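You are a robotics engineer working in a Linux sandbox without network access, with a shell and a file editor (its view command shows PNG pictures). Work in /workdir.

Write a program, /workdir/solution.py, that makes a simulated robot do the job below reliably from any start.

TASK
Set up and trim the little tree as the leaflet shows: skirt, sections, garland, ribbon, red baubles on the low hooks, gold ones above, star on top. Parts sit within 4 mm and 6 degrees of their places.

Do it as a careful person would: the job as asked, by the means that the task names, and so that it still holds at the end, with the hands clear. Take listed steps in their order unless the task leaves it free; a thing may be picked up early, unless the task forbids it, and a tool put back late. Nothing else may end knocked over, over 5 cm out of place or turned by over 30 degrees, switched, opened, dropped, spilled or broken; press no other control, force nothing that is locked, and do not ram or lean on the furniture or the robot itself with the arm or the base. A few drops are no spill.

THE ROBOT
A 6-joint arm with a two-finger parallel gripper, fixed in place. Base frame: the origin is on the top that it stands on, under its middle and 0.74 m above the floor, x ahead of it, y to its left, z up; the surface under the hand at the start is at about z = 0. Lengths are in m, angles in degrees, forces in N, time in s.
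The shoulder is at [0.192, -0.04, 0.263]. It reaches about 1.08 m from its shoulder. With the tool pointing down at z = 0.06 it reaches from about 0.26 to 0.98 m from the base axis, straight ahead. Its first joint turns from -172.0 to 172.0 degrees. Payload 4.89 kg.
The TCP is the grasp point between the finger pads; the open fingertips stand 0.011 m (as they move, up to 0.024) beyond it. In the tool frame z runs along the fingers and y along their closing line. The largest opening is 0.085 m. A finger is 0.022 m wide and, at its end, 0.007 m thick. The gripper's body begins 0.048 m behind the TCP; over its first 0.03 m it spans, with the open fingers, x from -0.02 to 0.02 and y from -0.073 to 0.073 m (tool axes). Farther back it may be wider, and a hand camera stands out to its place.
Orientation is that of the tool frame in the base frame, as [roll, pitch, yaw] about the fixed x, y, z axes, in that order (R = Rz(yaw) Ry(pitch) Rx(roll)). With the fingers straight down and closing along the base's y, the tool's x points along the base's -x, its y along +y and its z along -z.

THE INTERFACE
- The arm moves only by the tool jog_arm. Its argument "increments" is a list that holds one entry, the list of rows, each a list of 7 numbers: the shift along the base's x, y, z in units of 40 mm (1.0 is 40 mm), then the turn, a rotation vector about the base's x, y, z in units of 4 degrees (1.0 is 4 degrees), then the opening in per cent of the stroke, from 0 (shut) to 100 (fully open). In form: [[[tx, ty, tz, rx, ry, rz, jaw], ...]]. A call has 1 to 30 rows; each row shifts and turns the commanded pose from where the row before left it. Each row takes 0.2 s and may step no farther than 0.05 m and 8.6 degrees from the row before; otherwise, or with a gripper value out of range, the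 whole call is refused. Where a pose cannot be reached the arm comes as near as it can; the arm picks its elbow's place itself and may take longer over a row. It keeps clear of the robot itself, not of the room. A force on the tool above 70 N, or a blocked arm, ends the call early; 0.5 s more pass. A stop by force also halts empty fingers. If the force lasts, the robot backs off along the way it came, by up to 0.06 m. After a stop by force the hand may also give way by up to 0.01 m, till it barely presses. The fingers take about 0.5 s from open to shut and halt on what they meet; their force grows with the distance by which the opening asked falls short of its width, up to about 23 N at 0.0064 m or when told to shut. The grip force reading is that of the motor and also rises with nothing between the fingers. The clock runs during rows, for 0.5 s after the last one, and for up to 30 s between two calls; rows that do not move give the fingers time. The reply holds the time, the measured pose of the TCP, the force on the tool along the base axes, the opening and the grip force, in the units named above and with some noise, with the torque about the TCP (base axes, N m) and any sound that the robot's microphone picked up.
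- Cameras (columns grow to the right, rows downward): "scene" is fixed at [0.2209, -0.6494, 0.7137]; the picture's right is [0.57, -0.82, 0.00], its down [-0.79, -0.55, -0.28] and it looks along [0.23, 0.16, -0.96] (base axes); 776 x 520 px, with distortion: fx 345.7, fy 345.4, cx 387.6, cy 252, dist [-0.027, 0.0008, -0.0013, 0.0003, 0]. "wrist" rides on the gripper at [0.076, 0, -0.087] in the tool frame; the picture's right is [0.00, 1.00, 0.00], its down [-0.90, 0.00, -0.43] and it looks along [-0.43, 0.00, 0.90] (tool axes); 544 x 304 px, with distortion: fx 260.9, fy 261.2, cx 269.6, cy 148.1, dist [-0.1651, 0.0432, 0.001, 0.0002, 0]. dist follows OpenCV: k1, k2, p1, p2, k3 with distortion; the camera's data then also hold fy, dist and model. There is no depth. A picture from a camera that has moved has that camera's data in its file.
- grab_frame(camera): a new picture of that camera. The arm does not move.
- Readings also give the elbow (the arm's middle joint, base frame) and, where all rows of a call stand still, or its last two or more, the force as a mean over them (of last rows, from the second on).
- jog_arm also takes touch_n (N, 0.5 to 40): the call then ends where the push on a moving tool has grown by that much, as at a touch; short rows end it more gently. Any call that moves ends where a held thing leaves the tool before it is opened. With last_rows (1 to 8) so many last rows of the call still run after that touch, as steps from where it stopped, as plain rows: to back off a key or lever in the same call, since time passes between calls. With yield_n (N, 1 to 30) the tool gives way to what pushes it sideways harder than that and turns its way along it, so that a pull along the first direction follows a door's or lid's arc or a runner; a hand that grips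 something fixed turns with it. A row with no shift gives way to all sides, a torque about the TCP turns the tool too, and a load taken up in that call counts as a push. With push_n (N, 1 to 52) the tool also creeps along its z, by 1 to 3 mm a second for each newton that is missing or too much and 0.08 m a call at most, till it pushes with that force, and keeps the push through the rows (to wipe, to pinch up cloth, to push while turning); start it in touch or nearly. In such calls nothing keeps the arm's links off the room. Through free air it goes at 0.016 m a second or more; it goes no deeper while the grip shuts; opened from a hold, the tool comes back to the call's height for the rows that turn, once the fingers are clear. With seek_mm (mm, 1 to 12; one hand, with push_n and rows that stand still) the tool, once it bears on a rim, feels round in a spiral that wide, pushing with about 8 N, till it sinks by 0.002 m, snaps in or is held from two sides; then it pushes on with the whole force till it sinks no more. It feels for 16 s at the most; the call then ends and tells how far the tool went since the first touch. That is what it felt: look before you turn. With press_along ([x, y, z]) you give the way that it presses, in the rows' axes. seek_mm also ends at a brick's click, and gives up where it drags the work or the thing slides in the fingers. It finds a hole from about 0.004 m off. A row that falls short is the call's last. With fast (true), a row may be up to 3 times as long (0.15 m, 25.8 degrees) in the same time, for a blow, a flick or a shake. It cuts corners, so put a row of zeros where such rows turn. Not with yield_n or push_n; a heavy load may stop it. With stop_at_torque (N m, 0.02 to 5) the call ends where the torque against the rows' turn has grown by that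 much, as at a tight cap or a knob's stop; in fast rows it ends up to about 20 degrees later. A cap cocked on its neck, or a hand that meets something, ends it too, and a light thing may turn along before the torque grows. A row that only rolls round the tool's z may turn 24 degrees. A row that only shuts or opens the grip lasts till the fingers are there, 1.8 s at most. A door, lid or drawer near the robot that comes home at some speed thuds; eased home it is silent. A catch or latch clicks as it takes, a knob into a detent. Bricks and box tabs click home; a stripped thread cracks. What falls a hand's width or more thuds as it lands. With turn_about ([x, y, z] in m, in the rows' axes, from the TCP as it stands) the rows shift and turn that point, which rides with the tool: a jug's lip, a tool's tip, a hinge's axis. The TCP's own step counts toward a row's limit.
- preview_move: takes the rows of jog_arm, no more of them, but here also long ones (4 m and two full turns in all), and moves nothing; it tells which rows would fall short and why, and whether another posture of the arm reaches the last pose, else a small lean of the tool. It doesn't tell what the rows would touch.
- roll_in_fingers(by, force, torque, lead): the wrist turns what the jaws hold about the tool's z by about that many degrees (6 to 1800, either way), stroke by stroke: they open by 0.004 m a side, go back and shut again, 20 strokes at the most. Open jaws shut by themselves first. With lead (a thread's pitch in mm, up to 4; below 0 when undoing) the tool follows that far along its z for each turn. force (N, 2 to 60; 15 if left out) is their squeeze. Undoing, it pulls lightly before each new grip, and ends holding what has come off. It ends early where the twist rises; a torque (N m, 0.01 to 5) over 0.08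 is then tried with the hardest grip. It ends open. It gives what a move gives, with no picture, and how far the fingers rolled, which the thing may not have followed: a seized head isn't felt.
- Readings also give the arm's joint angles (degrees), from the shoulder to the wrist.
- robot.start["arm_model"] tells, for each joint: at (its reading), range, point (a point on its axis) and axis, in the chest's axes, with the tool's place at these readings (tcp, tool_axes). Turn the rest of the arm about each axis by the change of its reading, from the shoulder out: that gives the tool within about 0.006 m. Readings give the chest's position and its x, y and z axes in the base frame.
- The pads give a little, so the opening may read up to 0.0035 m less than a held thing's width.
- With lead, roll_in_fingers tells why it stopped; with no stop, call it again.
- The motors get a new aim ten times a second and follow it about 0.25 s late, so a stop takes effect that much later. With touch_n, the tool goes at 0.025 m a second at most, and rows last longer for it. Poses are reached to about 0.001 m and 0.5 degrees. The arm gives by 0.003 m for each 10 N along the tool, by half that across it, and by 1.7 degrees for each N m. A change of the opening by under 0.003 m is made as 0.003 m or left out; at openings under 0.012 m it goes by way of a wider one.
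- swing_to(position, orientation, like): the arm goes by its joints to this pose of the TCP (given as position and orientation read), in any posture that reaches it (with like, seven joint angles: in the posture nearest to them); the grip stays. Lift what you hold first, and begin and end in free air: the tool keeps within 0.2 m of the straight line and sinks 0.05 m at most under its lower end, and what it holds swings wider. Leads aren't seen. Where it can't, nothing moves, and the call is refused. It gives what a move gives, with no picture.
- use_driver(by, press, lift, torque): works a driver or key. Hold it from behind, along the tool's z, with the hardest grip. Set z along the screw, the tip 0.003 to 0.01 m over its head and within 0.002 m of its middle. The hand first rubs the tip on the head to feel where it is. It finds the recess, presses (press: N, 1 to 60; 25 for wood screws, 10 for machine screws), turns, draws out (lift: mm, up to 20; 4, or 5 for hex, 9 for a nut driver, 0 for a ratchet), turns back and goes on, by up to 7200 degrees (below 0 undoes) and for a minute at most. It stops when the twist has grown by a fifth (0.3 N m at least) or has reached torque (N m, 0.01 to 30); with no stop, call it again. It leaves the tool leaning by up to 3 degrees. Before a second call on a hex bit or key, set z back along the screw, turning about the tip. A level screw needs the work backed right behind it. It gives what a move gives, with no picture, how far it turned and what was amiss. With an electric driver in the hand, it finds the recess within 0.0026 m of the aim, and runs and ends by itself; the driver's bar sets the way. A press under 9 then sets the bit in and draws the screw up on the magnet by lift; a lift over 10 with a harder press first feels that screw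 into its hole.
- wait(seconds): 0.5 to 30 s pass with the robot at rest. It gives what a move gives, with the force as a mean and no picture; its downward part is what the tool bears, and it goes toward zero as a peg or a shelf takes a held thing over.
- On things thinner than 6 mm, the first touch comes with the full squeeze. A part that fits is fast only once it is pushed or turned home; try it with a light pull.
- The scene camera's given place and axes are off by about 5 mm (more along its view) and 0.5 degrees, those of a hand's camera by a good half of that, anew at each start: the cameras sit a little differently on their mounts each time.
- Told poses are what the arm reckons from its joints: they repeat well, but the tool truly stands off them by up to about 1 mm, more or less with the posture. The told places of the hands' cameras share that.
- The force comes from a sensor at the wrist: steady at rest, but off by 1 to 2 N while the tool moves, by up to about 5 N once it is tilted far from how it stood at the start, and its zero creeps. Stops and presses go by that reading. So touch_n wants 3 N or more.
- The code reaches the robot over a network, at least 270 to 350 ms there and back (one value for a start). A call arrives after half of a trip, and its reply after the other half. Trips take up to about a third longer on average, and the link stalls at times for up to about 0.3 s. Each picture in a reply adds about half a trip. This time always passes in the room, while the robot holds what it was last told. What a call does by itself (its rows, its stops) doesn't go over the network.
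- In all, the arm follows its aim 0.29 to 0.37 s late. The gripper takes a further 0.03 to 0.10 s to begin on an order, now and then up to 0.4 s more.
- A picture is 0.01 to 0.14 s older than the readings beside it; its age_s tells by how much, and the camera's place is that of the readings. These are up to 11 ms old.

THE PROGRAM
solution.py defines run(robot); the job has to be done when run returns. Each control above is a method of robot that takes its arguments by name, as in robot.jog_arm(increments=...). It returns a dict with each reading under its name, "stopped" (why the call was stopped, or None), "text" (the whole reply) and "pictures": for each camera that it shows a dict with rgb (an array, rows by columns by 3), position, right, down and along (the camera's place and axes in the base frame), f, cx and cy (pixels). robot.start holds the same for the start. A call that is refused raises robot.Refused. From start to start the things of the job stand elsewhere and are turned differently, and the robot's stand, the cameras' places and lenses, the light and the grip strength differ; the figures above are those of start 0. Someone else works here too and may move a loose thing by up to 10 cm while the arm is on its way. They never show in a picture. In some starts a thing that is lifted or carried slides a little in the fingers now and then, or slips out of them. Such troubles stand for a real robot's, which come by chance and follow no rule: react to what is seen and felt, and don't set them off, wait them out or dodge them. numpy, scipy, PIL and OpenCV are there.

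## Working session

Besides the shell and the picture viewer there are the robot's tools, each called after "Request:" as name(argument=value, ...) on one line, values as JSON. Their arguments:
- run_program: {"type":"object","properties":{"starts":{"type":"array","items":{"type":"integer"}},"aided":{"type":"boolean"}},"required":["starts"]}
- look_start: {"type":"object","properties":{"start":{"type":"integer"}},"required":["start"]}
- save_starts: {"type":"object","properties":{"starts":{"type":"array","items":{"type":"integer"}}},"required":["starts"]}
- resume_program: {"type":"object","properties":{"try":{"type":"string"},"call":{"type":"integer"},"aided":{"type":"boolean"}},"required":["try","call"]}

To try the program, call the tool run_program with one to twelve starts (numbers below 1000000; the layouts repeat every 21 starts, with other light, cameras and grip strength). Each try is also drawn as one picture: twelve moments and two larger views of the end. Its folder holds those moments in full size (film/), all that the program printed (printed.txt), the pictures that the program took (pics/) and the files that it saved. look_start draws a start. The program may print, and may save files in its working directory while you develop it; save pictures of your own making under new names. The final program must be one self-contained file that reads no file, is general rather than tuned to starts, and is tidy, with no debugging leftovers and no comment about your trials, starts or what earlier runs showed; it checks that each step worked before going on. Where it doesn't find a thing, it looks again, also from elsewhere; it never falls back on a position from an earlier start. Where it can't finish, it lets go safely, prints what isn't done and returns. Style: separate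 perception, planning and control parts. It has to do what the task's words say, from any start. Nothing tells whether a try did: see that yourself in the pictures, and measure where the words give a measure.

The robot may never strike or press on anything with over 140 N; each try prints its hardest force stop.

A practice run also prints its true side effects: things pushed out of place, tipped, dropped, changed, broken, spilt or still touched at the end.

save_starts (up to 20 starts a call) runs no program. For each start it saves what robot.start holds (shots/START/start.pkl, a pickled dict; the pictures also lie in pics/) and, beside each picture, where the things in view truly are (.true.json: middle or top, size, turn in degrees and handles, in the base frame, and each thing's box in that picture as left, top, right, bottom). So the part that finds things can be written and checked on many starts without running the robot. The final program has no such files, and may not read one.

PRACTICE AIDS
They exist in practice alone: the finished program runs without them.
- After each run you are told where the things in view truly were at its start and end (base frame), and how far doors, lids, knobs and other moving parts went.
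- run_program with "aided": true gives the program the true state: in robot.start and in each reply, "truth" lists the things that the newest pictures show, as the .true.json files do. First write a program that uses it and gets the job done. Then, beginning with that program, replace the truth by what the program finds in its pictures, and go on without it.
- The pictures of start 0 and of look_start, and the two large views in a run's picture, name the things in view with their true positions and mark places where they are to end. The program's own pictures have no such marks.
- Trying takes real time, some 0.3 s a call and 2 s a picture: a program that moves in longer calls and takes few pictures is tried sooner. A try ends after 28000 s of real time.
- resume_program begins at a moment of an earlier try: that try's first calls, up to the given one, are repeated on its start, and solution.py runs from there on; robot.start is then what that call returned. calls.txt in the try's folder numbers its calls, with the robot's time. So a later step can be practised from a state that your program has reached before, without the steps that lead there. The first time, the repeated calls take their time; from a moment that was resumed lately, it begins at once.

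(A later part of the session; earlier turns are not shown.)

```bash
cd /workdir && cat src/24_find.py src/26_leaflet.py src/28_scene.py
```

```text
@dataclass(frozen=True)
class Fix:
    """Where a thing was measured, and how well."""
    frame: Frame
    hits: float            # points of its outline found in their places
    sought: float          # points in view

    @property
    def share(self):
        return self.hits / max(self.sought, 1)

    @property
    def merit(self):
        """Like the share, but a fix that rests on few points counts for less."""
        return self.hits / (self.sought + 20)


def best_of(fixes):
    return max(fixes, key=lambda fix: fix.merit, default=None)


def doubts(x, y, z, about_x, about_y, about_z):
    """How far a placement may be off: shifts in millimetres and turns in degrees."""
    return np.maximum([x / 1000, y / 1000, z / 1000, about_x, about_y, about_z], 1e-6)


def likeness(views, outline, p, R, slack):
    """For many placements, how like the outline the pictures are there (1 at most)."""
    total, seen = np.zeros(len(p)), np.zeros(len(p))
    for view in views:
        pixels = view.pixels(view.eye.inverse()(p))
        near = np.flatnonzero(np.all(np.abs(pixels / view.rgb.shape[1::-1] - 0.5) < 0.75, 1))
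        for chunk in np.array_split(near, 1 + len(near) // 2000):
            score, count = view.scores(outline, p[chunk], R[chunk], slack)
            total[chunk] += score
            seen[chunk] += count
    return total / (seen + 0.25 * len(outline.points))


def measure(views, outline, guess, doubt, pivot=None, draws=400):
    """Fits an outline near a guess that may be off by doubt, along and about the axes of the pivot."""
    pivot = pivot or guess
    local = pivot.inverse() @ guess
    samples = np.random.default_rng(0).normal(size=(draws, 6))
    turns = turn(samples[:, 3:] * doubt[3:])
    merit = likeness(views, outline, pivot(samples[:, :3] * doubt[:3] + turns @ local.p), pivot.R @ turns @ local.R, 0.001)
    merit -= 0.004 * np.sum(samples ** 2, 1)
    fixes = []
    for start in [np.zeros(6), *samples[np.argsort(-merit)[:3]] * doubt]:
        x, counts = adjust([(view, outline) for view in views],
                           lambda x: [view.eye.inverse() @ pivot @ nudge(x) @ local for view in views], doubt, 4, start)
        hits, sought = counts.sum(0)
        fixes.append((hits - 0.5 * np.sum((x / doubt) ** 2), Fix(pivot @ nudge(x) @ local, hits, sought)))
    return max(fixes, key=lambda item: item[0])[1]


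def table_grid(centre, radius, step):
    """Points at the height of the centre."""
    axis = np.arange(-radius, radius + step / 2, step)
    offsets = np.stack(np.meshgrid(axis, axis, 0.0), -1).reshape(-1, 3)
    points = centre + offsets[np.linalg.norm(offsets, axis=1) <= radius]
    return points[np.all((points[:, :2] > WORK_LOW) & (points[:, :2] < WORK_HIGH), 1)]


def placements(points, frames):
    """Each of the frames set at each of the points."""
    p, R = stacked(frames)
    return (points[None] + p[:, None]).reshape(-1, 3), np.repeat(R, len(points), 0)


def peaks(views, outline, p, R, slack, count):
    """Those of many placements, apart from each other, at which the pictures are most like an outline."""
    merit, found = likeness(views, outline, p, R, slack), []
    while len(found) < count and merit.max(initial=0) > 0.15:
        k = merit.argmax()
        found.append(Frame(p[k], R[k]))
        merit[(np.linalg.norm(p - p[k], axis=1) < 4 * slack) & (np.sum(R * R[k], (1, 2)) > 2.5)] = 0
    return found


def best_turn(views, outline, frame, angles, radius):
    """The turn about its own axis, and the shift across it, at which a thing looks most like the pictures."""
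    p, R = placements(table_grid(np.zeros(3), radius, 0.0025), [turned(spin(angle)) for angle in angles])
    return (peaks(views, outline, frame(p), frame.R @ R, 0.001, 1) + [frame])[0]


def find_tray(views, outline, centre, radius):
    fixes, poses = [], [turned(spin(yaw)) for yaw in range(0, 180, 10)]
    for frame in peaks(views, bulk_of("tray"), *placements(table_grid(centre, radius, 0.012), poses), 0.012, 3):
        frame = measure(views, bulk_of("tray"), frame, doubts(4, 4, 0, 0, 0, 5), draws=100).frame
        frame = best_turn(views, outline, frame, (0, 180), 0.005)
        fixes.append(measure(views, outline, frame, doubts(2, 2, 0, 0, 0, 2), draws=100))
    return best_of(fixes)


def close_in(views, kind, frame, loose):
    """Measures a round part that has been roughly found. If loose, its height and tilt are in doubt too."""
    outline, period, draws = outline_of(kind), KINDS[kind].period, 400 if loose else 100
    frame = measure(views, bulk_of(kind), frame, doubts(4, 4, 5 * loose, 5 * loose, 5 * loose, 0), draws=draws).frame
    if period:
        frame = best_turn(views, outline, frame, np.arange(0, period, 1.5), 0.0125)
    return measure(views, outline, frame, doubts(2, 2, 3 * loose, 3 * loose, 3 * loose, 2 * bool(period)), draws=draws)


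def find_level(views, kind, points):
    """The best match for a round part that stands level on one of these points."""
    frames = peaks(views, bulk_of(kind), *placements(points, [turned(np.eye(3))]), 0.006, 4)
    return best_of([close_in(views, kind, frame, False) for frame in frames])


def find_propped(views, kind, points, relief):
    """The best match for a round part that lies on other things, tilted so that its middle is as low as it can be."""
    body, middle = part_spheres(kind), KINDS[kind].middle * UP
    tilts = turn([np.zeros(3)] + [tilt * heading(way) for tilt in (4, 9, 15, 22, 29, 36) for way in range(0, 360, 20)])
    heights = []
    for R in tilts:
        offsets = (body[:, :3] - middle) @ R.T
        heights.append((relief(points[:, None] + offsets) + body[:, 3] - offsets[:, 2]).max(1))
    R = tilts[np.argmin(heights, 0)]
    p = points + np.min(heights, 0)[:, None] * UP - R @ middle
    return best_of([close_in(views, kind, frame, True) for frame in peaks(views, bulk_of(kind), p, R, 0.007, 4)])


def measure_tipped(views, frame):
    return measure(views, outline_of("tipped"), frame, doubts(3, 3, 1, 1, 1, 4), Frame(frame(0.07 * UP)))


def find_tipped(views, points):
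    """The best match for the small section lying on its side."""
    poses = [turned(spin(yaw)) @ SMALL_TIPPED for yaw in range(0, 360, 8)]
    blots = peaks(views, bulk_of("small"), *placements(points, [turned(np.eye(3))]), 0.012, 4)
    frames = [frame for blot in blots
              for frame in peaks(views, outline_of("tipped"), *placements(table_grid(blot.p, 0.05, 0.005), poses), 0.003, 2)]
    return best_of([measure_tipped(views, frame) for frame in frames])


def find_on_edge(views, points):
    """The best match for the ribbon standing on its edge."""
    poses = [turned(spin(yaw)) @ RIBBON_ON_EDGE for yaw in range(0, 360, 15)]
    frames = peaks(views, bulk_of("ribbon"), *placements(points, poses), 0.006, 4)
    return best_of([close_in(views, "ribbon", side, True) for frame in frames for side in (frame, frame @ RIBBON_INVERTED)])


def coloured_points(views, cue, points, lowest, relief):
    """Those points above the given ones, from lowest to just over the relief, that show a colour wherever they are in view."""
    points = (points + np.arange(lowest, 0.26, 0.007)[:, None, None] * UP).reshape(-1, 3)
    points = points[points[:, 2] < relief(points) + lowest + 0.012]
    values = np.array([view.sample(cue, view.pixels(view.eye.inverse()(points))) for view in views])
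    return points[np.any(values > 0.08, 0) & (np.sum(values < 0.03, 0) <= np.sum(values > 0.08, 0))]


def find_star(views, points, relief):
    """The best match for the star, lying or standing."""
    outline, centre = outline_of("star"), STAR_FACE.p
    frames, fixes = [], []
    for rest, turns, count in ((STAR_LYING, 360, 8), (upright(np.zeros(3)), 180, 3)):
        poses = [turned(spin(yaw)) @ rest.shifted(-rest(centre)) for yaw in range(0, turns, 12)]
        spots = coloured_points(views, GOLD, points, rest(centre)[2], relief)
        frames += peaks(views, bulk_of("star"), *placements(spots, poses), 0.003, count)
    for frame in frames:
        for doubt in (doubts(3, 3, 3, 10, 10, 6), doubts(1, 1, 1.5, 4, 4, 2)):
            fix = measure(views, outline, frame, doubt, Frame(frame(centre)))
            frame = fix.frame
        fixes.append(fix)
    return best_of(fixes)


def find_ball(views, kind, points, relief):
    """The best match for a bauble's ball, whichever way its loop points."""
    outline = ball_outline(kind)
    points = coloured_points(views, outline.cue[0], points, BALL_RADIUS, relief)
    frames = peaks(views, bulk_of(kind), *placements(points, [Frame(-BALL_RADIUS * UP)]), 0.004, 5)
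    return best_of([measure(views, outline, frame, doubts(3, 3, 4, 0, 0, 0), draws=150) for frame in frames])


def find_loop(views, centre):
    """How the bauble whose ball is at this point is turned."""
    axes = all_round(3000)
    axes = axes[centre[2] + 0.04 * axes[:, 2] > -0.003]
    across = unit(np.cross(axes, UP))
    R = np.concatenate([np.stack([across, np.cross(axes, across), axes], -1) @ spin(angle) for angle in range(0, 180, 12)])
    frames = peaks(views, loop_outline(), centre - BALL_RADIUS * R[:, :, 2], R, 0.001, 6)
    return best_of([measure(views, loop_outline(), f, doubts(0.5, 0.5, 0.5, 3, 3, 8), Frame(centre, f.R)) for f in frames])


def fit_held(view, kind, held, wider):
    """Fits a part in the hand near where it sat. It can slide and turn only as the pads allow."""
    part, closing, outline = view.hand @ held, view.hand.R[:, 1], outline_of(kind)
    across = unit(np.cross(closing, part.R[:, 2]))
    pivot = Frame(view.hand([0, 0, fingertip(view.gap) - 0.005]), np.column_stack([across, closing, np.cross(across, closing)]))
    if kind in BAUBLES:
        pivot, doubt = Frame(part(BALL_RADIUS * UP), pivot.R), doubts(1.4, 0.4, 1.4, 4, 4, 3)
    elif kind == "star":
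        outline, doubt = close_star_outline(part.inverse()(view.eye.p)), doubts(1, 0.5, 1.5, 0.7, 4, 2 * wider)
    else:
        doubt = doubts(1.5, 0.7, 1.5, 2, 5, 2) if kind in RINGS else doubts(1.5, 0.5, 1.5, 0.7, 3, 3)
    fix = measure([view], outline, part, doubt * [wider, 1, wider, 1, wider, 1], pivot, int(400 * wider ** 2))
    return replace(fix, frame=view.hand.inverse() @ fix.frame)


def measure_held(view, kind, held):
    """Where a part sits in the hand, given where it sat. A large slide or swing counts only if it fits clearly better."""
    near, far = (fit_held(view, kind, held, wider) for wider in (1.0, 3.0))
    if kind == "star":
        near, far = (fit_held(view, kind, fix.frame, 0.7) for fix in (near, far))
        return far if far.merit > max(1.17 * near.merit, 0.13) else near
    return far if far.hits > 2 * near.hits + 2 else near


def measure_hanging(view, kind, hung):
    """How a bauble hangs on its hook. It can lean to either side of the wire and hardly any other way."""
    return measure([view], outline_of(kind), hung, doubts(3, 1.2, 1, 1, 3, 3), hung.raised(BALL_RADIUS))


def measure_lean(view, kind, hung):
    """How far a hanging bauble leans to the side, seen from outside the tree; 0 if its loop cannot be made out."""
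    outline = ball_outline(kind) if kind == "red" else ball(BALL_RADIUS * UP, BALL_RADIUS, 40, LIGHT)
    frame = measure([view], outline, hung, doubts(3, 2, 2, 0, 0, 0)).frame
    fix = measure([view], loop_outline(), frame, doubts(0, 1.5, 1.5, 2, 5, 4), frame.raised(BALL_RADIUS))
    return float(np.degrees(np.arcsin((hung.inverse() @ fix.frame).R[0, 2]))) * (fix.share > 0.15)


def measure_crown(view, frame):
    """The star on the tree's top, where it is free to turn. A large turn counts only if it fits clearly better."""
    near, *far = (measure([view], close_star_outline(guess.inverse()(view.eye.p)), guess, doubts(1.5, 1.5, 1, 0, 0, 5))
                  for guess in (frame @ turned(spin(angle)) for angle in (0, -10, 10, -20, 20)))
    return best_of(far) if best_of(far).merit > 1.06 * near.merit else near


def measure_section(views, outline, frame):
    """A section on the tree, where it is free to turn. A large turn counts only if it fits clearly better."""
    near = measure(views, outline, frame, doubts(1.5, 1.5, 0.7, 0, 0, 1.5))
    far = measure(views, outline, frame, doubts(1.5, 1.5, 0.7, 0, 0, 20), draws=3000)
    return far if far.hits > 1.3 * near.hits + 1 else near


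def matched_points(first, second):
    """Points in space of the marks that two pictures both show."""
    sift, rays = cv2.SIFT_create(contrastThreshold=0.02), []
    features = [sift.detectAndCompute(view.data["rgb"][..., 1].copy(), np.isfinite(view.cues[0]).astype(np.uint8))
                for view in (first, second)]
    if min(len(spots) for spots, _ in features) < 2:
        return np.zeros((0, 3))
    pairs = [best for best, other in cv2.BFMatcher().knnMatch(features[0][1], features[1][1], k=2)
             if best.distance < 0.8 * other.distance]
    for view, (spots, _), which in zip((first, second), features, ("queryIdx", "trainIdx")):
        rays.append(view.rays(np.array([spots[getattr(pair, which)].pt for pair in pairs]).reshape(-1, 2)))
    base, normal = second.eye.p - first.eye.p, np.cross(*rays)
    squares = np.sum(normal ** 2, 1) + 1e-12
    along = np.sum(np.cross(base, rays[1]) * normal, 1) / squares
    sound = (np.abs(normal @ base) < 0.002 * np.sqrt(squares)) & (along > 0.1) & (squares > 0.01)
    return (first.eye.p + along[:, None] * rays[0])[sound]


def find_leaflet(views):
    """The middle of the leaflet's lower edge, with x the way that it faces; None if its print is not seen."""
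    points = np.vstack([matched_points(a, b) for a, b in zip(views, views[1:])])
    points = points[(points[:, 2] > 0.012) & (points[:, 2] < LEAFLET_HEIGHT)]
    best = []
    for yaw in np.arange(-180, 180, 1.0):
        feet = points @ heading(yaw) + points[:, 2] * np.tan(np.radians(LEAFLET_LEAN))
        together = np.abs(feet[:, None] - feet) < 0.004
        if len(feet) and together.sum(1).max() > len(best):
            best, facing = np.flatnonzero(together[together.sum(1).argmax()]), yaw
            foot = feet[best].mean()
    if len(best) < 25:
        return None
    ends = np.sort(points[best] @ heading(facing + 90))[[1, -2]]
    if np.ptp(ends) < 0.75 * LEAFLET_WIDTH:
        return None
    return upright(foot * heading(facing) + ends.mean() * heading(facing + 90), facing)


LEAST_SHARE = {"stand": 0.45, "skirt": 0.4, "large": 0.15, "middle": 0.15, "small": 0.16, "garland": 0.35,
               "ribbon": 0.2, "tray": 0.25, "red": 0.25, "gold": 0.25, "star": 0.1, "tree": 0.26, "tipped": 0.34,
               "loop": 0.25, "fallen ball": 0.58, "fallen star": 0.33, "distant ball": 0.48, "distant star": 0.2}
LEAST_HITS = {"tipped": 28, "loop": 9, "fallen ball": 30, "distant ball": 14}
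EVERYWHERE = np.append(WORK_LOW + WORK_HIGH, 0) / 2, np.linalg.norm(WORK_HIGH - WORK_LOW) / 2      # centre and radius


def convincing(fix, what):
    return fix is not None and fix.hits > LEAST_HITS.get(what, 4) and fix.share > LEAST_SHARE[what]


def calibrate(sightings):
    """Fits the camera's seat on its mount to round parts, each given with views from several sides.

    Moves the parts to where they were measured, and returns the least share of any view of the first one.
    """
    pairs = [(view, k, part) for k, (part, views) in enumerate(sightings) for view in views]

    def frames(x):
        shifts = x[6:].reshape(-1, 2) @ np.eye(2, 3)
        return [part.frame.shifted(shift) for (part, _), shift in zip(sightings, shifts)]

    doubt = np.append(doubts(3, 3, 3, 0.5, 0.5, 0.5), [0.004] * 2 * len(sightings))
    x, counts = adjust([(view, outline_of(part.kind)) for view, _, part in pairs],
                       lambda x: [(view.told @ nudge(x[:6])).inverse() @ frames(x)[k] for view, k, _ in pairs], doubt, 6)
    pairs[0][0].camera.mount = nudge(x[:6])
    for (part, _), frame in zip(sightings, frames(x)):
        part.frame = frame
    return min(hits / max(sought, 1) for hits, sought in counts[:len(sightings[0][1])])


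class Scene:
    """Where the things of the job are, as far as the pictures have shown."""

    def __init__(self):
        self.parts = {kind: Part(kind + " section" * (kind in SECTIONS), kind)
                      for kind in ("skirt", "stand") + SECTIONS + RINGS}
        for k, pocket in enumerate(POCKETS):
            kind = BAUBLES[k // 4]
            self.parts[f"{kind} {k % 4 + 1}"] = Part(f"{kind} bauble {k % 4 + 1}", kind, seat=Frame(pocket))
        self.parts["star"] = Part("star", "star", seat=Frame(TRAY_STAR))
        self.tray = self.leaflet = None
        self.places = []       # where parts have stood, and so there is table top

    def of_kind(self, *kinds):
        return [part for part in self.parts.values() if part.kind in kinds]

    def others(self, part):
        return [other for other in self.parts.values() if other is not part and other.frame is not None]

    @property
    def in_pockets(self):
        return [part for part in self.of_kind(*BAUBLES) if part.seat is not None]

    def hung_on(self, section):
        return [part for part in self.of_kind(*BAUBLES) if part.hook is not None and TIER[part.kind] == section.kind]

    def let_fall(self, part, point):
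        """Takes a part to have fallen from this point on to whatever is below."""
        body = part_spheres(part.kind)
        height = np.max(Relief(self.others(part), self.tray)(point + body[:, :3]) + body[:, 3] - body[:, 2])
        part.frame, part.astray = upright([*point[:2], np.clip(height, 0, max(point[2], 0))]), True

    def accept(self, part, fix, what=None):
        """Takes a fix for the place of a part if it is convincing, and tells whether it was."""
        if convincing(fix, what or part.kind):
            part.frame, part.astray = fix.frame, False
            return True
        return False

    def vacant(self, part, points):
        """Those points of the table on which no other thing keeps a part from standing."""
        for other in self.others(part):
            if other.frame.p[2] < 0.05 and other.kind != "stand":
                least = 0.8 * other.shape.radius + 0.5 * part.shape.radius
                points = points[np.linalg.norm((points - other.frame.p)[:, :2], axis=1) > least]
        return points

    def spot_level(self, part, views, centre, radius):
        """Seeks a round part that stands on the table. Tells whether it was found."""
        points = self.vacant(part, table_grid(centre * [1, 1, 0], radius, 0.006))
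        unmoved = part.frame and close_in(views, part.kind, part.frame, False)
        return self.accept(part, best_of(filter(None, [unmoved, find_level(views, part.kind, points)])))

    def spot_kit(self, views):
        """Seeks the loose parts, which stand on the table, and the tray. Tells whether all of them are known now."""
        for part in self.parts.values():
            if not part.fitted and part.kind not in TRINKETS:
                self.spot_level(part, views, *(EVERYWHERE if part.frame is None else (part.frame.p, 0.03)))
        self.spot_tray(views, *EVERYWHERE)
        return all(part.frame is not None for part in self.parts.values())

    def masked(self, part, views):
        """These views with the baubles other than this part blanked out."""
        return [view.without(other for other in self.others(part) if other.kind in BAUBLES) for view in views]

    def find_fallen(self, part, views, centre, radius, ruled_out=()):
        """The best match for a part that may lie in any way, also on other things. Of a bauble only the ball is sought."""
        points = table_grid(centre * [1, 1, 0], radius, 0.004 if part.kind in TRINKETS else 0.006)
        for place in ruled_out:
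            points = points[np.linalg.norm((points - place)[:, :2], axis=1) > 0.025]
        relief = Relief(self.others(part), self.tray)
        if part.kind in TRINKETS:
            points[:, 2] = Relief([other for other in self.others(part) if other.frame.p[2] < 0.003], self.tray)(points)
            return find_star(views, points, relief) if part.kind == "star" else find_ball(views, part.kind, points, relief)
        if part.kind == "small" and convincing(tipped := find_tipped(views, self.vacant(part, points)), "tipped"):
            return tipped
        level = find_level(views, part.kind, self.vacant(part, points))
        fixes = [find_propped(views, part.kind, points, relief)] if radius < 0.3 else []
        if level:
            fixes += [replace(level, hits=1.2 * level.hits), close_in(views, part.kind, level.frame, True)]
        if level and part.kind == "ribbon":
            fixes.append(close_in(views, part.kind, level.frame @ RIBBON_INVERTED, False))
        if part.kind == "ribbon":
            fixes.append(find_on_edge(views, self.vacant(part, points)))
        return best_of(filter(None, fixes))

    def spot_fallen(self, part, views):
        """Seeks a part that may lie in any way, in close views. If it lies off their middle, it stays astray."""
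        before, views = part.middle, self.masked(part, views)
        what = {"red": "fallen ball", "gold": "fallen ball", "star": "fallen star"}.get(part.kind)
        if not self.accept(part, self.find_fallen(part, views, before, 0.13), what):
            return False
        aside = np.linalg.norm(part.middle - before) > 0.02
        part.astray = aside or part.kind in BAUBLES
        return aside or not part.astray or self.accept(part, find_loop(views, part.middle), "loop")

    def glimpse(self, part, views, centre, radius, ruled_out):
        """Seeks a lost part, or the tray that it is in, from afar. Tells whether something like it was seen."""
        if part.seat is not None:
            return self.spot_tray(views, centre, radius)
        what = {"red": "distant ball", "gold": "distant ball", "star": "distant star"}.get(part.kind)
        seen = self.accept(part, self.find_fallen(part, self.masked(part, views), centre, radius, ruled_out), what)
        part.astray = True
        return seen

    def spot_tray(self, views, centre, radius):
        """Seeks the tray, which tells where the parts in it are. Tells whether it was found."""
        outline = tray_outline(self.in_pockets)
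        fix = self.tray and measure(views, outline, self.tray, doubts(3, 3, 0, 0, 0, 2))
        if not convincing(fix, "tray"):
            fix = find_tray(views, outline, centre * [1, 1, 0], radius)
        if convincing(fix, "tray"):
            self.tray = fix.frame
            for part in self.parts.values():
                if part.seat is not None:
                    part.frame = self.tray @ part.seat
        return convincing(fix, "tray")

    def spot_tree(self, views):
        """Seeks the tree by its foot. If it has clearly been moved, notes it and tells so."""
        foot, what = (self.parts["skirt"], "tree") if self.parts["skirt"].fitted else (self.parts["stand"], "stand")
        near = close_in(views, foot.kind, foot.frame, False)
        far = find_level(views, foot.kind, table_grid(foot.frame.p, 0.13, 0.006))
        fix = far if far and far.hits > 1.5 * near.hits else near
        shift = (fix.frame.p - foot.frame.p) * [1, 1, 0]
        if not convincing(fix, what) or np.linalg.norm(shift) < 0.004:
            return False
        for part in self.parts.values():
            if part.fitted:
                part.frame = part.frame.shifted(shift)
        return True

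    def refine(self, part, views):
        """Measures a resting part where it is taken to be. Tells whether it is there."""
        if part.tipped:
            return self.accept(part, measure_tipped(views, part.frame))
        pivot, turning = Frame(part.middle, part.frame.R), 2 * bool(part.shape.period)
        if part.kind in BAUBLES:
            doubt = doubts(1, 1, 0.7, 3, 3, 4) if part.astray else doubts(1, 1, 0.7, 0.7, 0.7, 1.5)
        elif part.seat is not None:
            doubt = doubts(0.7, 0.7, 0, 0, 0, 2)
        elif part.frame.on_table:
            doubt = doubts(2, 2, 0, 0, 0, turning)
        else:
            doubt = doubts(1.5, 1.5, 1.5, 2, 2, turning)
        return self.accept(part, measure(views, outline_of(part.kind), part.frame, doubt, pivot))

    def confirm(self, part, *views):
        """Measures a part that should be in its place on the tree. Tells whether it is there."""
        if part.kind in BAUBLES:
            return self.accept(part, measure_hanging(*views, part.kind, part.frame))
        if part.shape.hook:
            return self.accept(part, measure_section(views, trimmed_outline(part, self.hung_on(part)), part.frame))
        doubt = doubts(4, 4, 1, 2, 2, 0) if part.kind in RINGS else doubts(1.5, 1.5, 1, 0, 0, 3 * bool(part.shape.period))
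        fix = measure(views, outline_of(part.kind), part.frame, doubt)
        if part.kind == "star":
            fix = replace(fix, frame=measure_crown(*views, part.frame).frame)
        return self.accept(part, fix)
```

```bash
cd /workdir && cat src/30_plan.py
```

```text
# ======================================================================================
# Planning
# ======================================================================================

FROM_ABOVE = -20.0         # the hand's lean at which the camera looks straight down
APPROACH = 0.045           # how far the hand goes straight before a grip


def solve_arm(p, R):
    """Joint angles and link points for many hand poses; NaN where a pose is out of reach."""
    z = R[:, :, 2]
    wrist = p - TOOL_LENGTH * z
    w = wrist - SHOULDER
    with np.errstate(invalid="ignore"):
        q1 = np.arctan2(w[:, 1], w[:, 0]) - np.arcsin(WRIST_OFFSET / np.hypot(w[:, 0], w[:, 1]))
        out, side = heading(np.degrees(q1)), heading(np.degrees(q1) + 90)
        q5 = np.arccos(np.sum(z * side, 1))
        slope = np.arctan2(np.sum(z * out, 1), z[:, 2]) % (2 * np.pi) - np.pi / 2
        link = np.sin(slope)[:, None] * out + np.cos(slope)[:, None] * UP
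        reach, rise = np.sum((w - WRIST_LINK * link) * out, 1), (w - WRIST_LINK * link)[:, 2]
        q3 = np.arccos((reach ** 2 + rise ** 2 - UPPER_ARM ** 2 - FOREARM ** 2) / (2 * UPPER_ARM * FOREARM))
    q2 = np.arctan2(reach, rise) - np.arctan2(FOREARM * np.sin(q3), UPPER_ARM + FOREARM * np.cos(q3))
    q6 = np.arctan2(np.sum(np.cross(-link, R[:, :, 0]) * z, 1), np.sum(-link * R[:, :, 0], 1))
    angles = np.degrees(np.stack([q1, q2, q3, q2 + q3 - slope + np.pi / 2, q5, q6], 1))
    elbow = SHOULDER + UPPER_ARM * (np.sin(q2)[:, None] * out + np.cos(q2)[:, None] * UP)
    return angles, (wrist, link, side, elbow)


def arm_spheres(wrist, link, side, elbow):
    """Spheres (poses, spheres, 4) round the wrist links, and round the forearm and upper arm."""
    def chain(a, b, r0, r1, n):
        t = np.linspace(0, 1, n)[None, :, None]
        return np.concatenate([a[:, None] * (1 - t) + b[:, None] * t,
                               np.broadcast_to(r0 + (r1 - r0) * t, (len(a), n, 1))], 2)
    knee = wrist - WRIST_LINK * link
    near = [chain(wrist, knee - 0.02 * link, 0.044, 0.044, 4), chain(knee, knee - 0.15 * side, 0.044, 0.044, 5)]
    far = [chain(knee - 0.127 * side, elbow, 0.042, 0.052, 11),
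           chain(elbow + 0.14 * side, SHOULDER + 0.14 * side, 0.074, 0.078, 9)]
    return np.concatenate(near, 1), np.concatenate(far, 1)


def mast_room(p, wrist, link, side, elbow):
    """How much further the arm keeps from the mast on its stand than the robot demands."""
    knee = wrist - WRIST_LINK * link
    end = knee - 0.127 * side
    guards = [(p, 0.16), (elbow + 0.035 * side, 0.111)] + [(knee - along * side, 0.076) for along in (0.0, 0.075, 0.15)]
    guards += [(end + share * (elbow - end), keep) for share, keep in ((1 / 6, 0.105), (1 / 2, 0.076), (5 / 6, 0.091))]
    return np.min([np.linalg.norm(point[:, :2] - MAST, axis=1) - keep for point, keep in guards], 0)


def hand_spheres(gap):
    """Spheres in the tool frame that cover the fingers, the gripper's body and the camera."""
    g, tip = gap / 2, fingertip(gap)
    fingers, body = [], []
    for s in (-1, 1):
        for x in (-1, 1):
            fingers += [(0.0078 * x, s * (g + 0.0035), tip - 0.003 - 0.009 * k, 0.0036) for k in range(4)]
            fingers += [(0.004 * x, s * (g + 0.008), tip - back, 0.0047) for back in (0.012, 0.022, 0.032)]
            fingers += [(0.011 * x, s * (g + 0.008), tip - 0.046, 0.0085),
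                        (0.005 * x, s * (g + 0.024), tip - 0.048, 0.008)]
        joint, driver = np.array([g + 0.024, tip - 0.048]), np.array([0.061, -0.072 - 0.25 * g])
        for t, x, radius in ((0.2, -0.005, 0.009), (0.2, 0.005, 0.009), (0.4, 0, 0.012), (0.7, 0, 0.012), (1.0, 0, 0.012)):
            y, z = joint + t * (driver - joint)
            body.append((x, s * y, z, radius))
        body += [(0, s * 0.018, -0.07, 0.022), (0, s * 0.018, -0.09, 0.025),
                 (-0.042, s * 0.008, -0.094, 0.016), (-0.042, s * 0.008, -0.11, 0.016)]
    body += [(0, 0, -z, 0.04) for z in np.arange(0.13, 0.28, 0.028)]
    body += [(0.082, 0, -0.099, 0.021), (0.055, 0, -0.115, 0.014)]
    return np.array(fingers + body)


def load_spheres(kind, held):
    """Spheres in the tool frame that cover a part in the hand."""
    return placed_spheres(part_spheres(kind), *stacked([held]))[0]


class Obstacles:
    """Distances, up to FAR, from spheres to the table, the robot's stand, the leaflet, the tray and the parts."""
    FAR = 0.05

    def __init__(self, parts, tray=None, leaflet=None, ground=0.0):
        self.ground = ground
        self.boxes = [PLATE]
        if tray is not None:
            self.boxes.append((tray.raised(TRAY_HALF[2]), TRAY_HALF))
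        if leaflet is not None:
            sheet = leaflet @ Frame(np.zeros(3), turn([0, -LEAFLET_LEAN, 0])) @ upright([-0.02, 0, LEAFLET_HEIGHT / 2])
            self.boxes.append((sheet, np.array([0.025, LEAFLET_WIDTH / 2 + 0.015, LEAFLET_HEIGHT / 2 + 0.003])))
        self.parts = [part for part in parts if part.frame is not None]

    def clearance(self, spheres):
        """Least distance for each pose, given spheres as (poses, spheres, 4)."""
        rooms = [np.minimum((spheres[..., 2] - spheres[..., 3]).min(1), self.FAR)]
        rooms += [box_clearance(*box, spheres) for box in self.boxes] + [part_clearance(part, spheres) for part in self.parts]
        return np.minimum.reduce(rooms)


def box_clearance(frame, half, spheres):
    """Least distance from a box for each pose, given spheres as (poses, spheres, 4)."""
    d = np.abs((spheres[..., :3].reshape(-1, 3) - frame.p) @ frame.R) - half
    outside = np.maximum(d, 0)
    distances = np.sqrt(np.einsum("ij,ij->i", outside, outside)) + np.minimum(d.max(1), 0)
    return (distances.reshape(spheres.shape[:2]) - spheres[..., 3]).min(1)


def part_clearance(part, spheres):
    """Least distance from one part for each pose, given spheres as (poses, spheres, 4)."""
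    strokes, extras = np.array(part.shape.outline), np.array(part_extras(part.kind)).reshape(-1, 4)
    size = max(np.hypot(strokes[:, 0:4:2], strokes[:, 1:4:2]).max(), np.linalg.norm(extras[:, :3], axis=1).max(initial=0))
    offsets = spheres[..., :3] - part.frame.p
    near = np.einsum("nki,nki->nk", offsets, offsets) < (size + spheres[..., 3] + Obstacles.FAR) ** 2
    local = offsets[near] @ part.frame.R
    r, z = np.hypot(local[:, 0], local[:, 1]), local[:, 2]
    best = (pair_distances(local, extras[:, :3]) - extras[:, 3]).min(1, initial=1.0)
    for r0, z0, r1, z1, thick in strokes:
        dr, dz = r1 - r0, z1 - z0
        t = np.clip(((r - r0) * dr + (z - z0) * dz) / (dr * dr + dz * dz + 1e-12), 0, 1)
        best = np.minimum(best, np.hypot(r - r0 - t * dr, z - z0 - t * dz) - thick)
    distances = np.full(near.shape, Obstacles.FAR)
    distances[near] = best - spheres[..., 3][near]
    return distances.min(1)


def pair_distances(a, b):
    squares = np.sum(a * a, -1)[..., :, None] + np.sum(b * b, -1)[..., None, :] - 2 * a @ np.swapaxes(b, -1, -2)
    return np.sqrt(np.maximum(squares, 0))


def placed_spheres(spheres, p, R):
    centres = spheres[:, :3] @ np.swapaxes(R, 1, 2) + p[:, None]
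    return np.concatenate([centres, np.broadcast_to(spheres[:, 3:], (len(p), len(spheres), 1))], 2)


def sphere_clearance(a, b):
    return (pair_distances(a[..., :3], b[..., :3]) - a[..., 3:] - b[..., None, :, 3]).min((1, 2))


def body_room(hand, near, far):
    """How much further hand and arm keep from the rest of the robot than it demands."""
    return np.minimum.reduce([sphere_clearance(hand, far) - 0.01, sphere_clearance(hand, COLUMN) - 0.012,
                              sphere_clearance(near, COLUMN) - 0.024, box_clearance(*PLATE, hand) - 0.002,
                              box_clearance(*PLATE, np.concatenate([near, far[:, :4]], 1)) - 0.025])


def clearances(poses, gap, obstacles, load=None):
    """For each hand pose the least distance of robot and load from everything; -1 if out of reach.

    Coming close to the robot's own limits, for which it reckons with open fingers, counts as a small distance.
    """
    p, R = stacked(poses)
    angles, links = solve_arm(p, R)
    slack = np.minimum(0.003 * np.minimum(angles - JOINT_LOW, JOINT_HIGH - angles).min(1), mast_room(p, *links))
    good, result = slack > 0, np.full(len(poses), -1.0)
    if not good.any():
        return result
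    near, far = arm_spheres(*(link[good] for link in links))
    loads = [] if load is None else [load]
    hand, open_hand = (placed_spheres(np.vstack([hand_spheres(g), *loads]), p[good], R[good]) for g in (gap, STROKE))
    slack = np.minimum(slack[good], body_room(open_hand, near, far))
    room = np.minimum.reduce([obstacles.clearance(hand), (hand[..., 2] - hand[..., 3]).min(1) - obstacles.ground,
                              obstacles.clearance(np.concatenate([near, far], 1)) - 0.01, 2 * slack - 0.003])
    result[good] = np.where(slack > -0.004, room, -1)
    return result


def straight(a, b, step=0.01, angle=3.0):
    """Poses along the straight way from a (left out) to b."""
    spin_by = Rotation.from_matrix(b.R @ a.R.T).as_rotvec(degrees=True)
    n = int(np.ceil(max(np.linalg.norm(b.p - a.p) / step, np.linalg.norm(spin_by) / angle, 1)))
    t = np.arange(1, n + 1)[:, None] / n
    return [Frame(p, R @ a.R) for p, R in zip(a.p + t * (b.p - a.p), turn(t * spin_by))]


def polar(pose):
    """A hand pose as radius, azimuth, height, yaw from the azimuth, lean and roll."""
    yaw, lean, roll = hand_angles(pose)
    wrist = pose.p - TOOL_LENGTH * pose.R[:, 2] - SHOULDER
    forbidden = bearing(wrist) - np.degrees(np.arcsin(min(1, WRIST_OFFSET / np.hypot(*wrist[:2]))))
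    azimuth = bearing(pose.p - SHOULDER)
    return np.array([np.hypot(*(pose.p - SHOULDER)[:2]), azimuth, pose.p[2],
                     (yaw - forbidden) % 360 + forbidden - azimuth, lean, roll])


def polar_poses(nodes):
    radius, azimuth, z, yaw, lean, roll = np.array(nodes).T
    points = SHOULDER * [1, 1, 0] + radius[:, None] * heading(azimuth) + z[:, None] * UP
    return [Frame(p, R) for p, R in zip(points, hand_turns(azimuth + yaw, lean, roll))]


def polar_way(nodes):
    steps = []
    for a, b in zip(nodes, nodes[1:]):
        d = np.abs(b - a)
        length = np.linalg.norm([d[0], np.radians(d[1]) * max(a[0], b[0]), d[2]])
        n = int(np.ceil(max(length / 0.012, (d[1] + d[3]) / 6, d[4] / 5, d[5] / 5)))
        steps += [a + (b - a) * k / n for k in range(1, n + 1)]
    return polar_poses(steps or nodes)


def candidate_ways(start, goal):
    """Nodes of ways from start to goal, the shortest first. They rise, swing wide, straighten the hand or sidestep."""
    a, b = polar(start), polar(goal)
    heights = [0.0] + [z for z in np.arange(0.08, 0.56, 0.04) if z > min(a[2], b[2])]
    rng = np.random.default_rng(0)

    def nodes(first, last, height, radius, straighten):
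        way = np.array([a, first, first, first, last, last, last, b])
        way[2:6, 2] = np.maximum(way[2:6, 2], height)
        if radius:
            way[3:5, 0] = radius
        if straighten:
            way[3:5, 4:] = 0.0
        return way

    def sidestep(pose):
        if rng.random() < 0.5:
            return polar(pose.backed(rng.choice([0.0, 0.0, 0.03, 0.06, 0.1])))
        node = polar(pose.shifted(rng.uniform(0.02, 0.09) * heading(rng.uniform(0, 360)) + rng.uniform(0, 0.02) * UP))
        if rng.random() < 0.5:
            node[2:5] += rng.uniform(0, 0.06), rng.uniform(-25, 25), -rng.uniform(0, 0.6) * node[4]
        return node

    def length(way):
        steps = np.diff(way, axis=0)
        metres = [1, np.radians(a[0] + b[0]) / 2, 1]
        return np.linalg.norm(steps[:, :3] * metres, axis=1).sum() + 0.001 * np.abs(steps[:, 4]).sum()

    ways = [nodes(a, b, *style) for style in product(heights, (0, 0.55), (False, True))]
    ways += [nodes(sidestep(start), sidestep(goal), rng.choice(heights), rng.choice([0, 0, 0, 0.35, 0.42, 0.55, 0.7]), k % 3 == 0)
             for k in range(400)]
    return sorted(ways, key=length)


def way_out(pose, room_of):
    """Nodes of a way on which the hand works itself out of a narrow place, step by step upwards and towards more room."""
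    nodes, rng = [polar(pose)], np.random.default_rng(0)
    for _ in range(12):
        steps = nodes[-1] + rng.uniform(-1, 1, (150, 6)) * [0.012, 1.5, 0.012, 6, 5, 3]
        nodes.append(steps[np.argmax(room_of(polar_poses(steps)) + 0.1 * steps[:, 2] - 1e-4 * np.abs(steps[:, 4:]).sum(1))])
    return nodes


def all_candidates(start, goal, room_of):
    """Nodes of the plain ways, and then of those that begin and end by working out of narrow places."""
    yield from candidate_ways(start, goal)
    first, last = way_out(start, room_of), way_out(goal, room_of)[::-1]
    for nodes in candidate_ways(*polar_poses([first[-1], last[0]])):
        yield np.vstack([first, nodes, last])


def clear_ways(start, goal, gap, obstacles, load=None):
    """Clear ways for the hand that go over or round things where they must: the roomy ones first, by length."""
    room_of = partial(clearances, gap=gap, obstacles=obstacles, load=load)
    ends = room_of([start, goal])
    if ends[1] <= -1:
        return

    def lack(way):
        """The share of the wanted room that the way lacks. Close to its ends it may be as near to things as they are."""
        points = np.array([pose.p for pose in way])
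        needed, wanted = (np.minimum(*[max(room, -0.01) - 0.002 + gain * np.linalg.norm(points - end.p, axis=1)
                                       for room, end in zip(ends, (start, goal))]).clip(max=most)
                          for gain, most in ((0.12, 0.0), (0.25, 0.025)))
        room = room_of(way)
        return np.inf if np.any(room < needed) else np.max((wanted - room) / np.maximum(wanted, 0.004))

    narrow, least = [], np.inf
    for nodes in all_candidates(start, goal, room_of):
        way = polar_way(nodes)[:-1] + [goal]
        angles, _ = solve_arm(*stacked([start] + way))
        if not np.all(np.abs(np.diff(angles, axis=0)) < 25) or lack(way[::4]) >= least:
            continue
        short = lack(way)
        if short <= 0:
            yield way
        elif short < least:
            narrow, least = [way] + narrow, short
    yield from narrow


def withdrawing_ways(pose, gap, obstacles, load):
    """Short ways out of a narrow place, the best first: up or back, or else to a side."""
    outwards = [pose.raised(0.04), pose.backed(0.04), pose.backed(0.03).raised(0.02)]
    ways = [straight(pose, end, 0.005) for end in outwards + [pose.shifted(0.03 * direction) for direction in all_round(30)[:16]]]
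    merits = [np.minimum(clearances(way, gap, obstacles, load), 0.01).mean() + 0.004 * (k < len(outwards))
              for k, way in enumerate(ways)]
    return [ways[k] for k in np.argsort(merits)[::-1]]


def viewing_poses(target, distance, yaw, lean, obstacles, loose_yaw=None):
    """Clear hand poses from which the camera sees the target above the fingers, the best first.

    They look as nearly as they can like a hand at yaw and lean. With loose_yaw only the line of sight
    counts, and the hand rather stays near that yaw.
    """
    sight = CAMERA_AT + distance * turn([0, 6, 0]) @ CAMERA_LOOKS
    poses = [hand_pose(target, yaw + a, b) for a in np.arange(-180, 180, 15) for b in lean % 10 + np.arange(-60, 51, 10)]
    poses = [pose.shifted(-pose.R @ sight) for pose in poses]
    line_of_sight, wanted = unit(sight - CAMERA_AT), hand_pose(target, yaw, lean)

    def cost(pose):
        askew = np.degrees(np.linalg.norm((pose.R - wanted.R) @ line_of_sight))
        return askew + (0.5 * abs(wrap(pose.yaw - yaw)) if loose_yaw is None else 0.04 * abs(wrap(pose.yaw - loose_yaw)))

    rooms = np.minimum(clearances(poses, 0.0, obstacles), clearances(poses, STROKE, obstacles))
    return sorted((pose for pose, room in zip(poses, rooms) if room > 0.022), key=cost)


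def slanting_poses(target, distance, yaw, obstacles, blinds):
    """Clear hand poses that look down aslant at a target, the best first: near this yaw, and with no blinds in the way."""
    poses = [pose for further in (0.0, 0.05) for pose in viewing_poses(target, distance + further, yaw, FROM_ABOVE, obstacles)]
    if not poses:
        return []
    lines = np.array([pose(CAMERA_AT) - target for pose in poses])
    rays = target + unit(lines)[:, None] * np.arange(0.03, 0.2, 0.01)[:, None]
    hidden = blinds.clearance(np.concatenate([rays, np.zeros_like(rays[..., :1])], -1)) < 0.012
    costs = 100 * hidden + np.abs(np.degrees(np.arccos(unit(lines)[:, 2])) - 40) + 600 * np.linalg.norm(lines, axis=1)
    costs += [0.05 * abs(wrap(pose.yaw - yaw)) + 0.3 * abs(hand_angles(pose)[1]) for pose in poses]
    return [poses[k] for k in np.argsort(costs)]


def checking_views(part, axis):
    """Target, distance, yaw and lean of the views in which a part on the tree can be checked."""
    if part.kind in BAUBLES:
        outward = bearing(part.frame.p - axis)
        return [(part.frame(0.05 * UP), 0.22, outward, 30)] + [(part.middle, 0.2, outward + side, 25) for side in (25, -25)]
    if part.kind == "star":
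        return [(part.middle, 0.18, part.frame.yaw + side, lean) for side, lean in ((0, 10), (180, 10), (90, 30), (270, 30))]
    if part.kind == "small":
        return [(part.frame(0.03 * UP), 0.3, yaw, 30) for yaw in (180, 90, 0, -90)]
    return [(part.frame.p, 0.2 + 1.1 * part.shape.radius, 90 * k, FROM_ABOVE + 12 * k) for k in range(4)]


def effort(a, b):
    """Roughly how far the hand has to go between two poses, in metres."""
    d = polar(b) - polar(a)
    return float(np.linalg.norm(b.p - a.p) + 0.002 * (abs(d[1] + d[3]) + abs(d[4]) + abs(d[5])))
```

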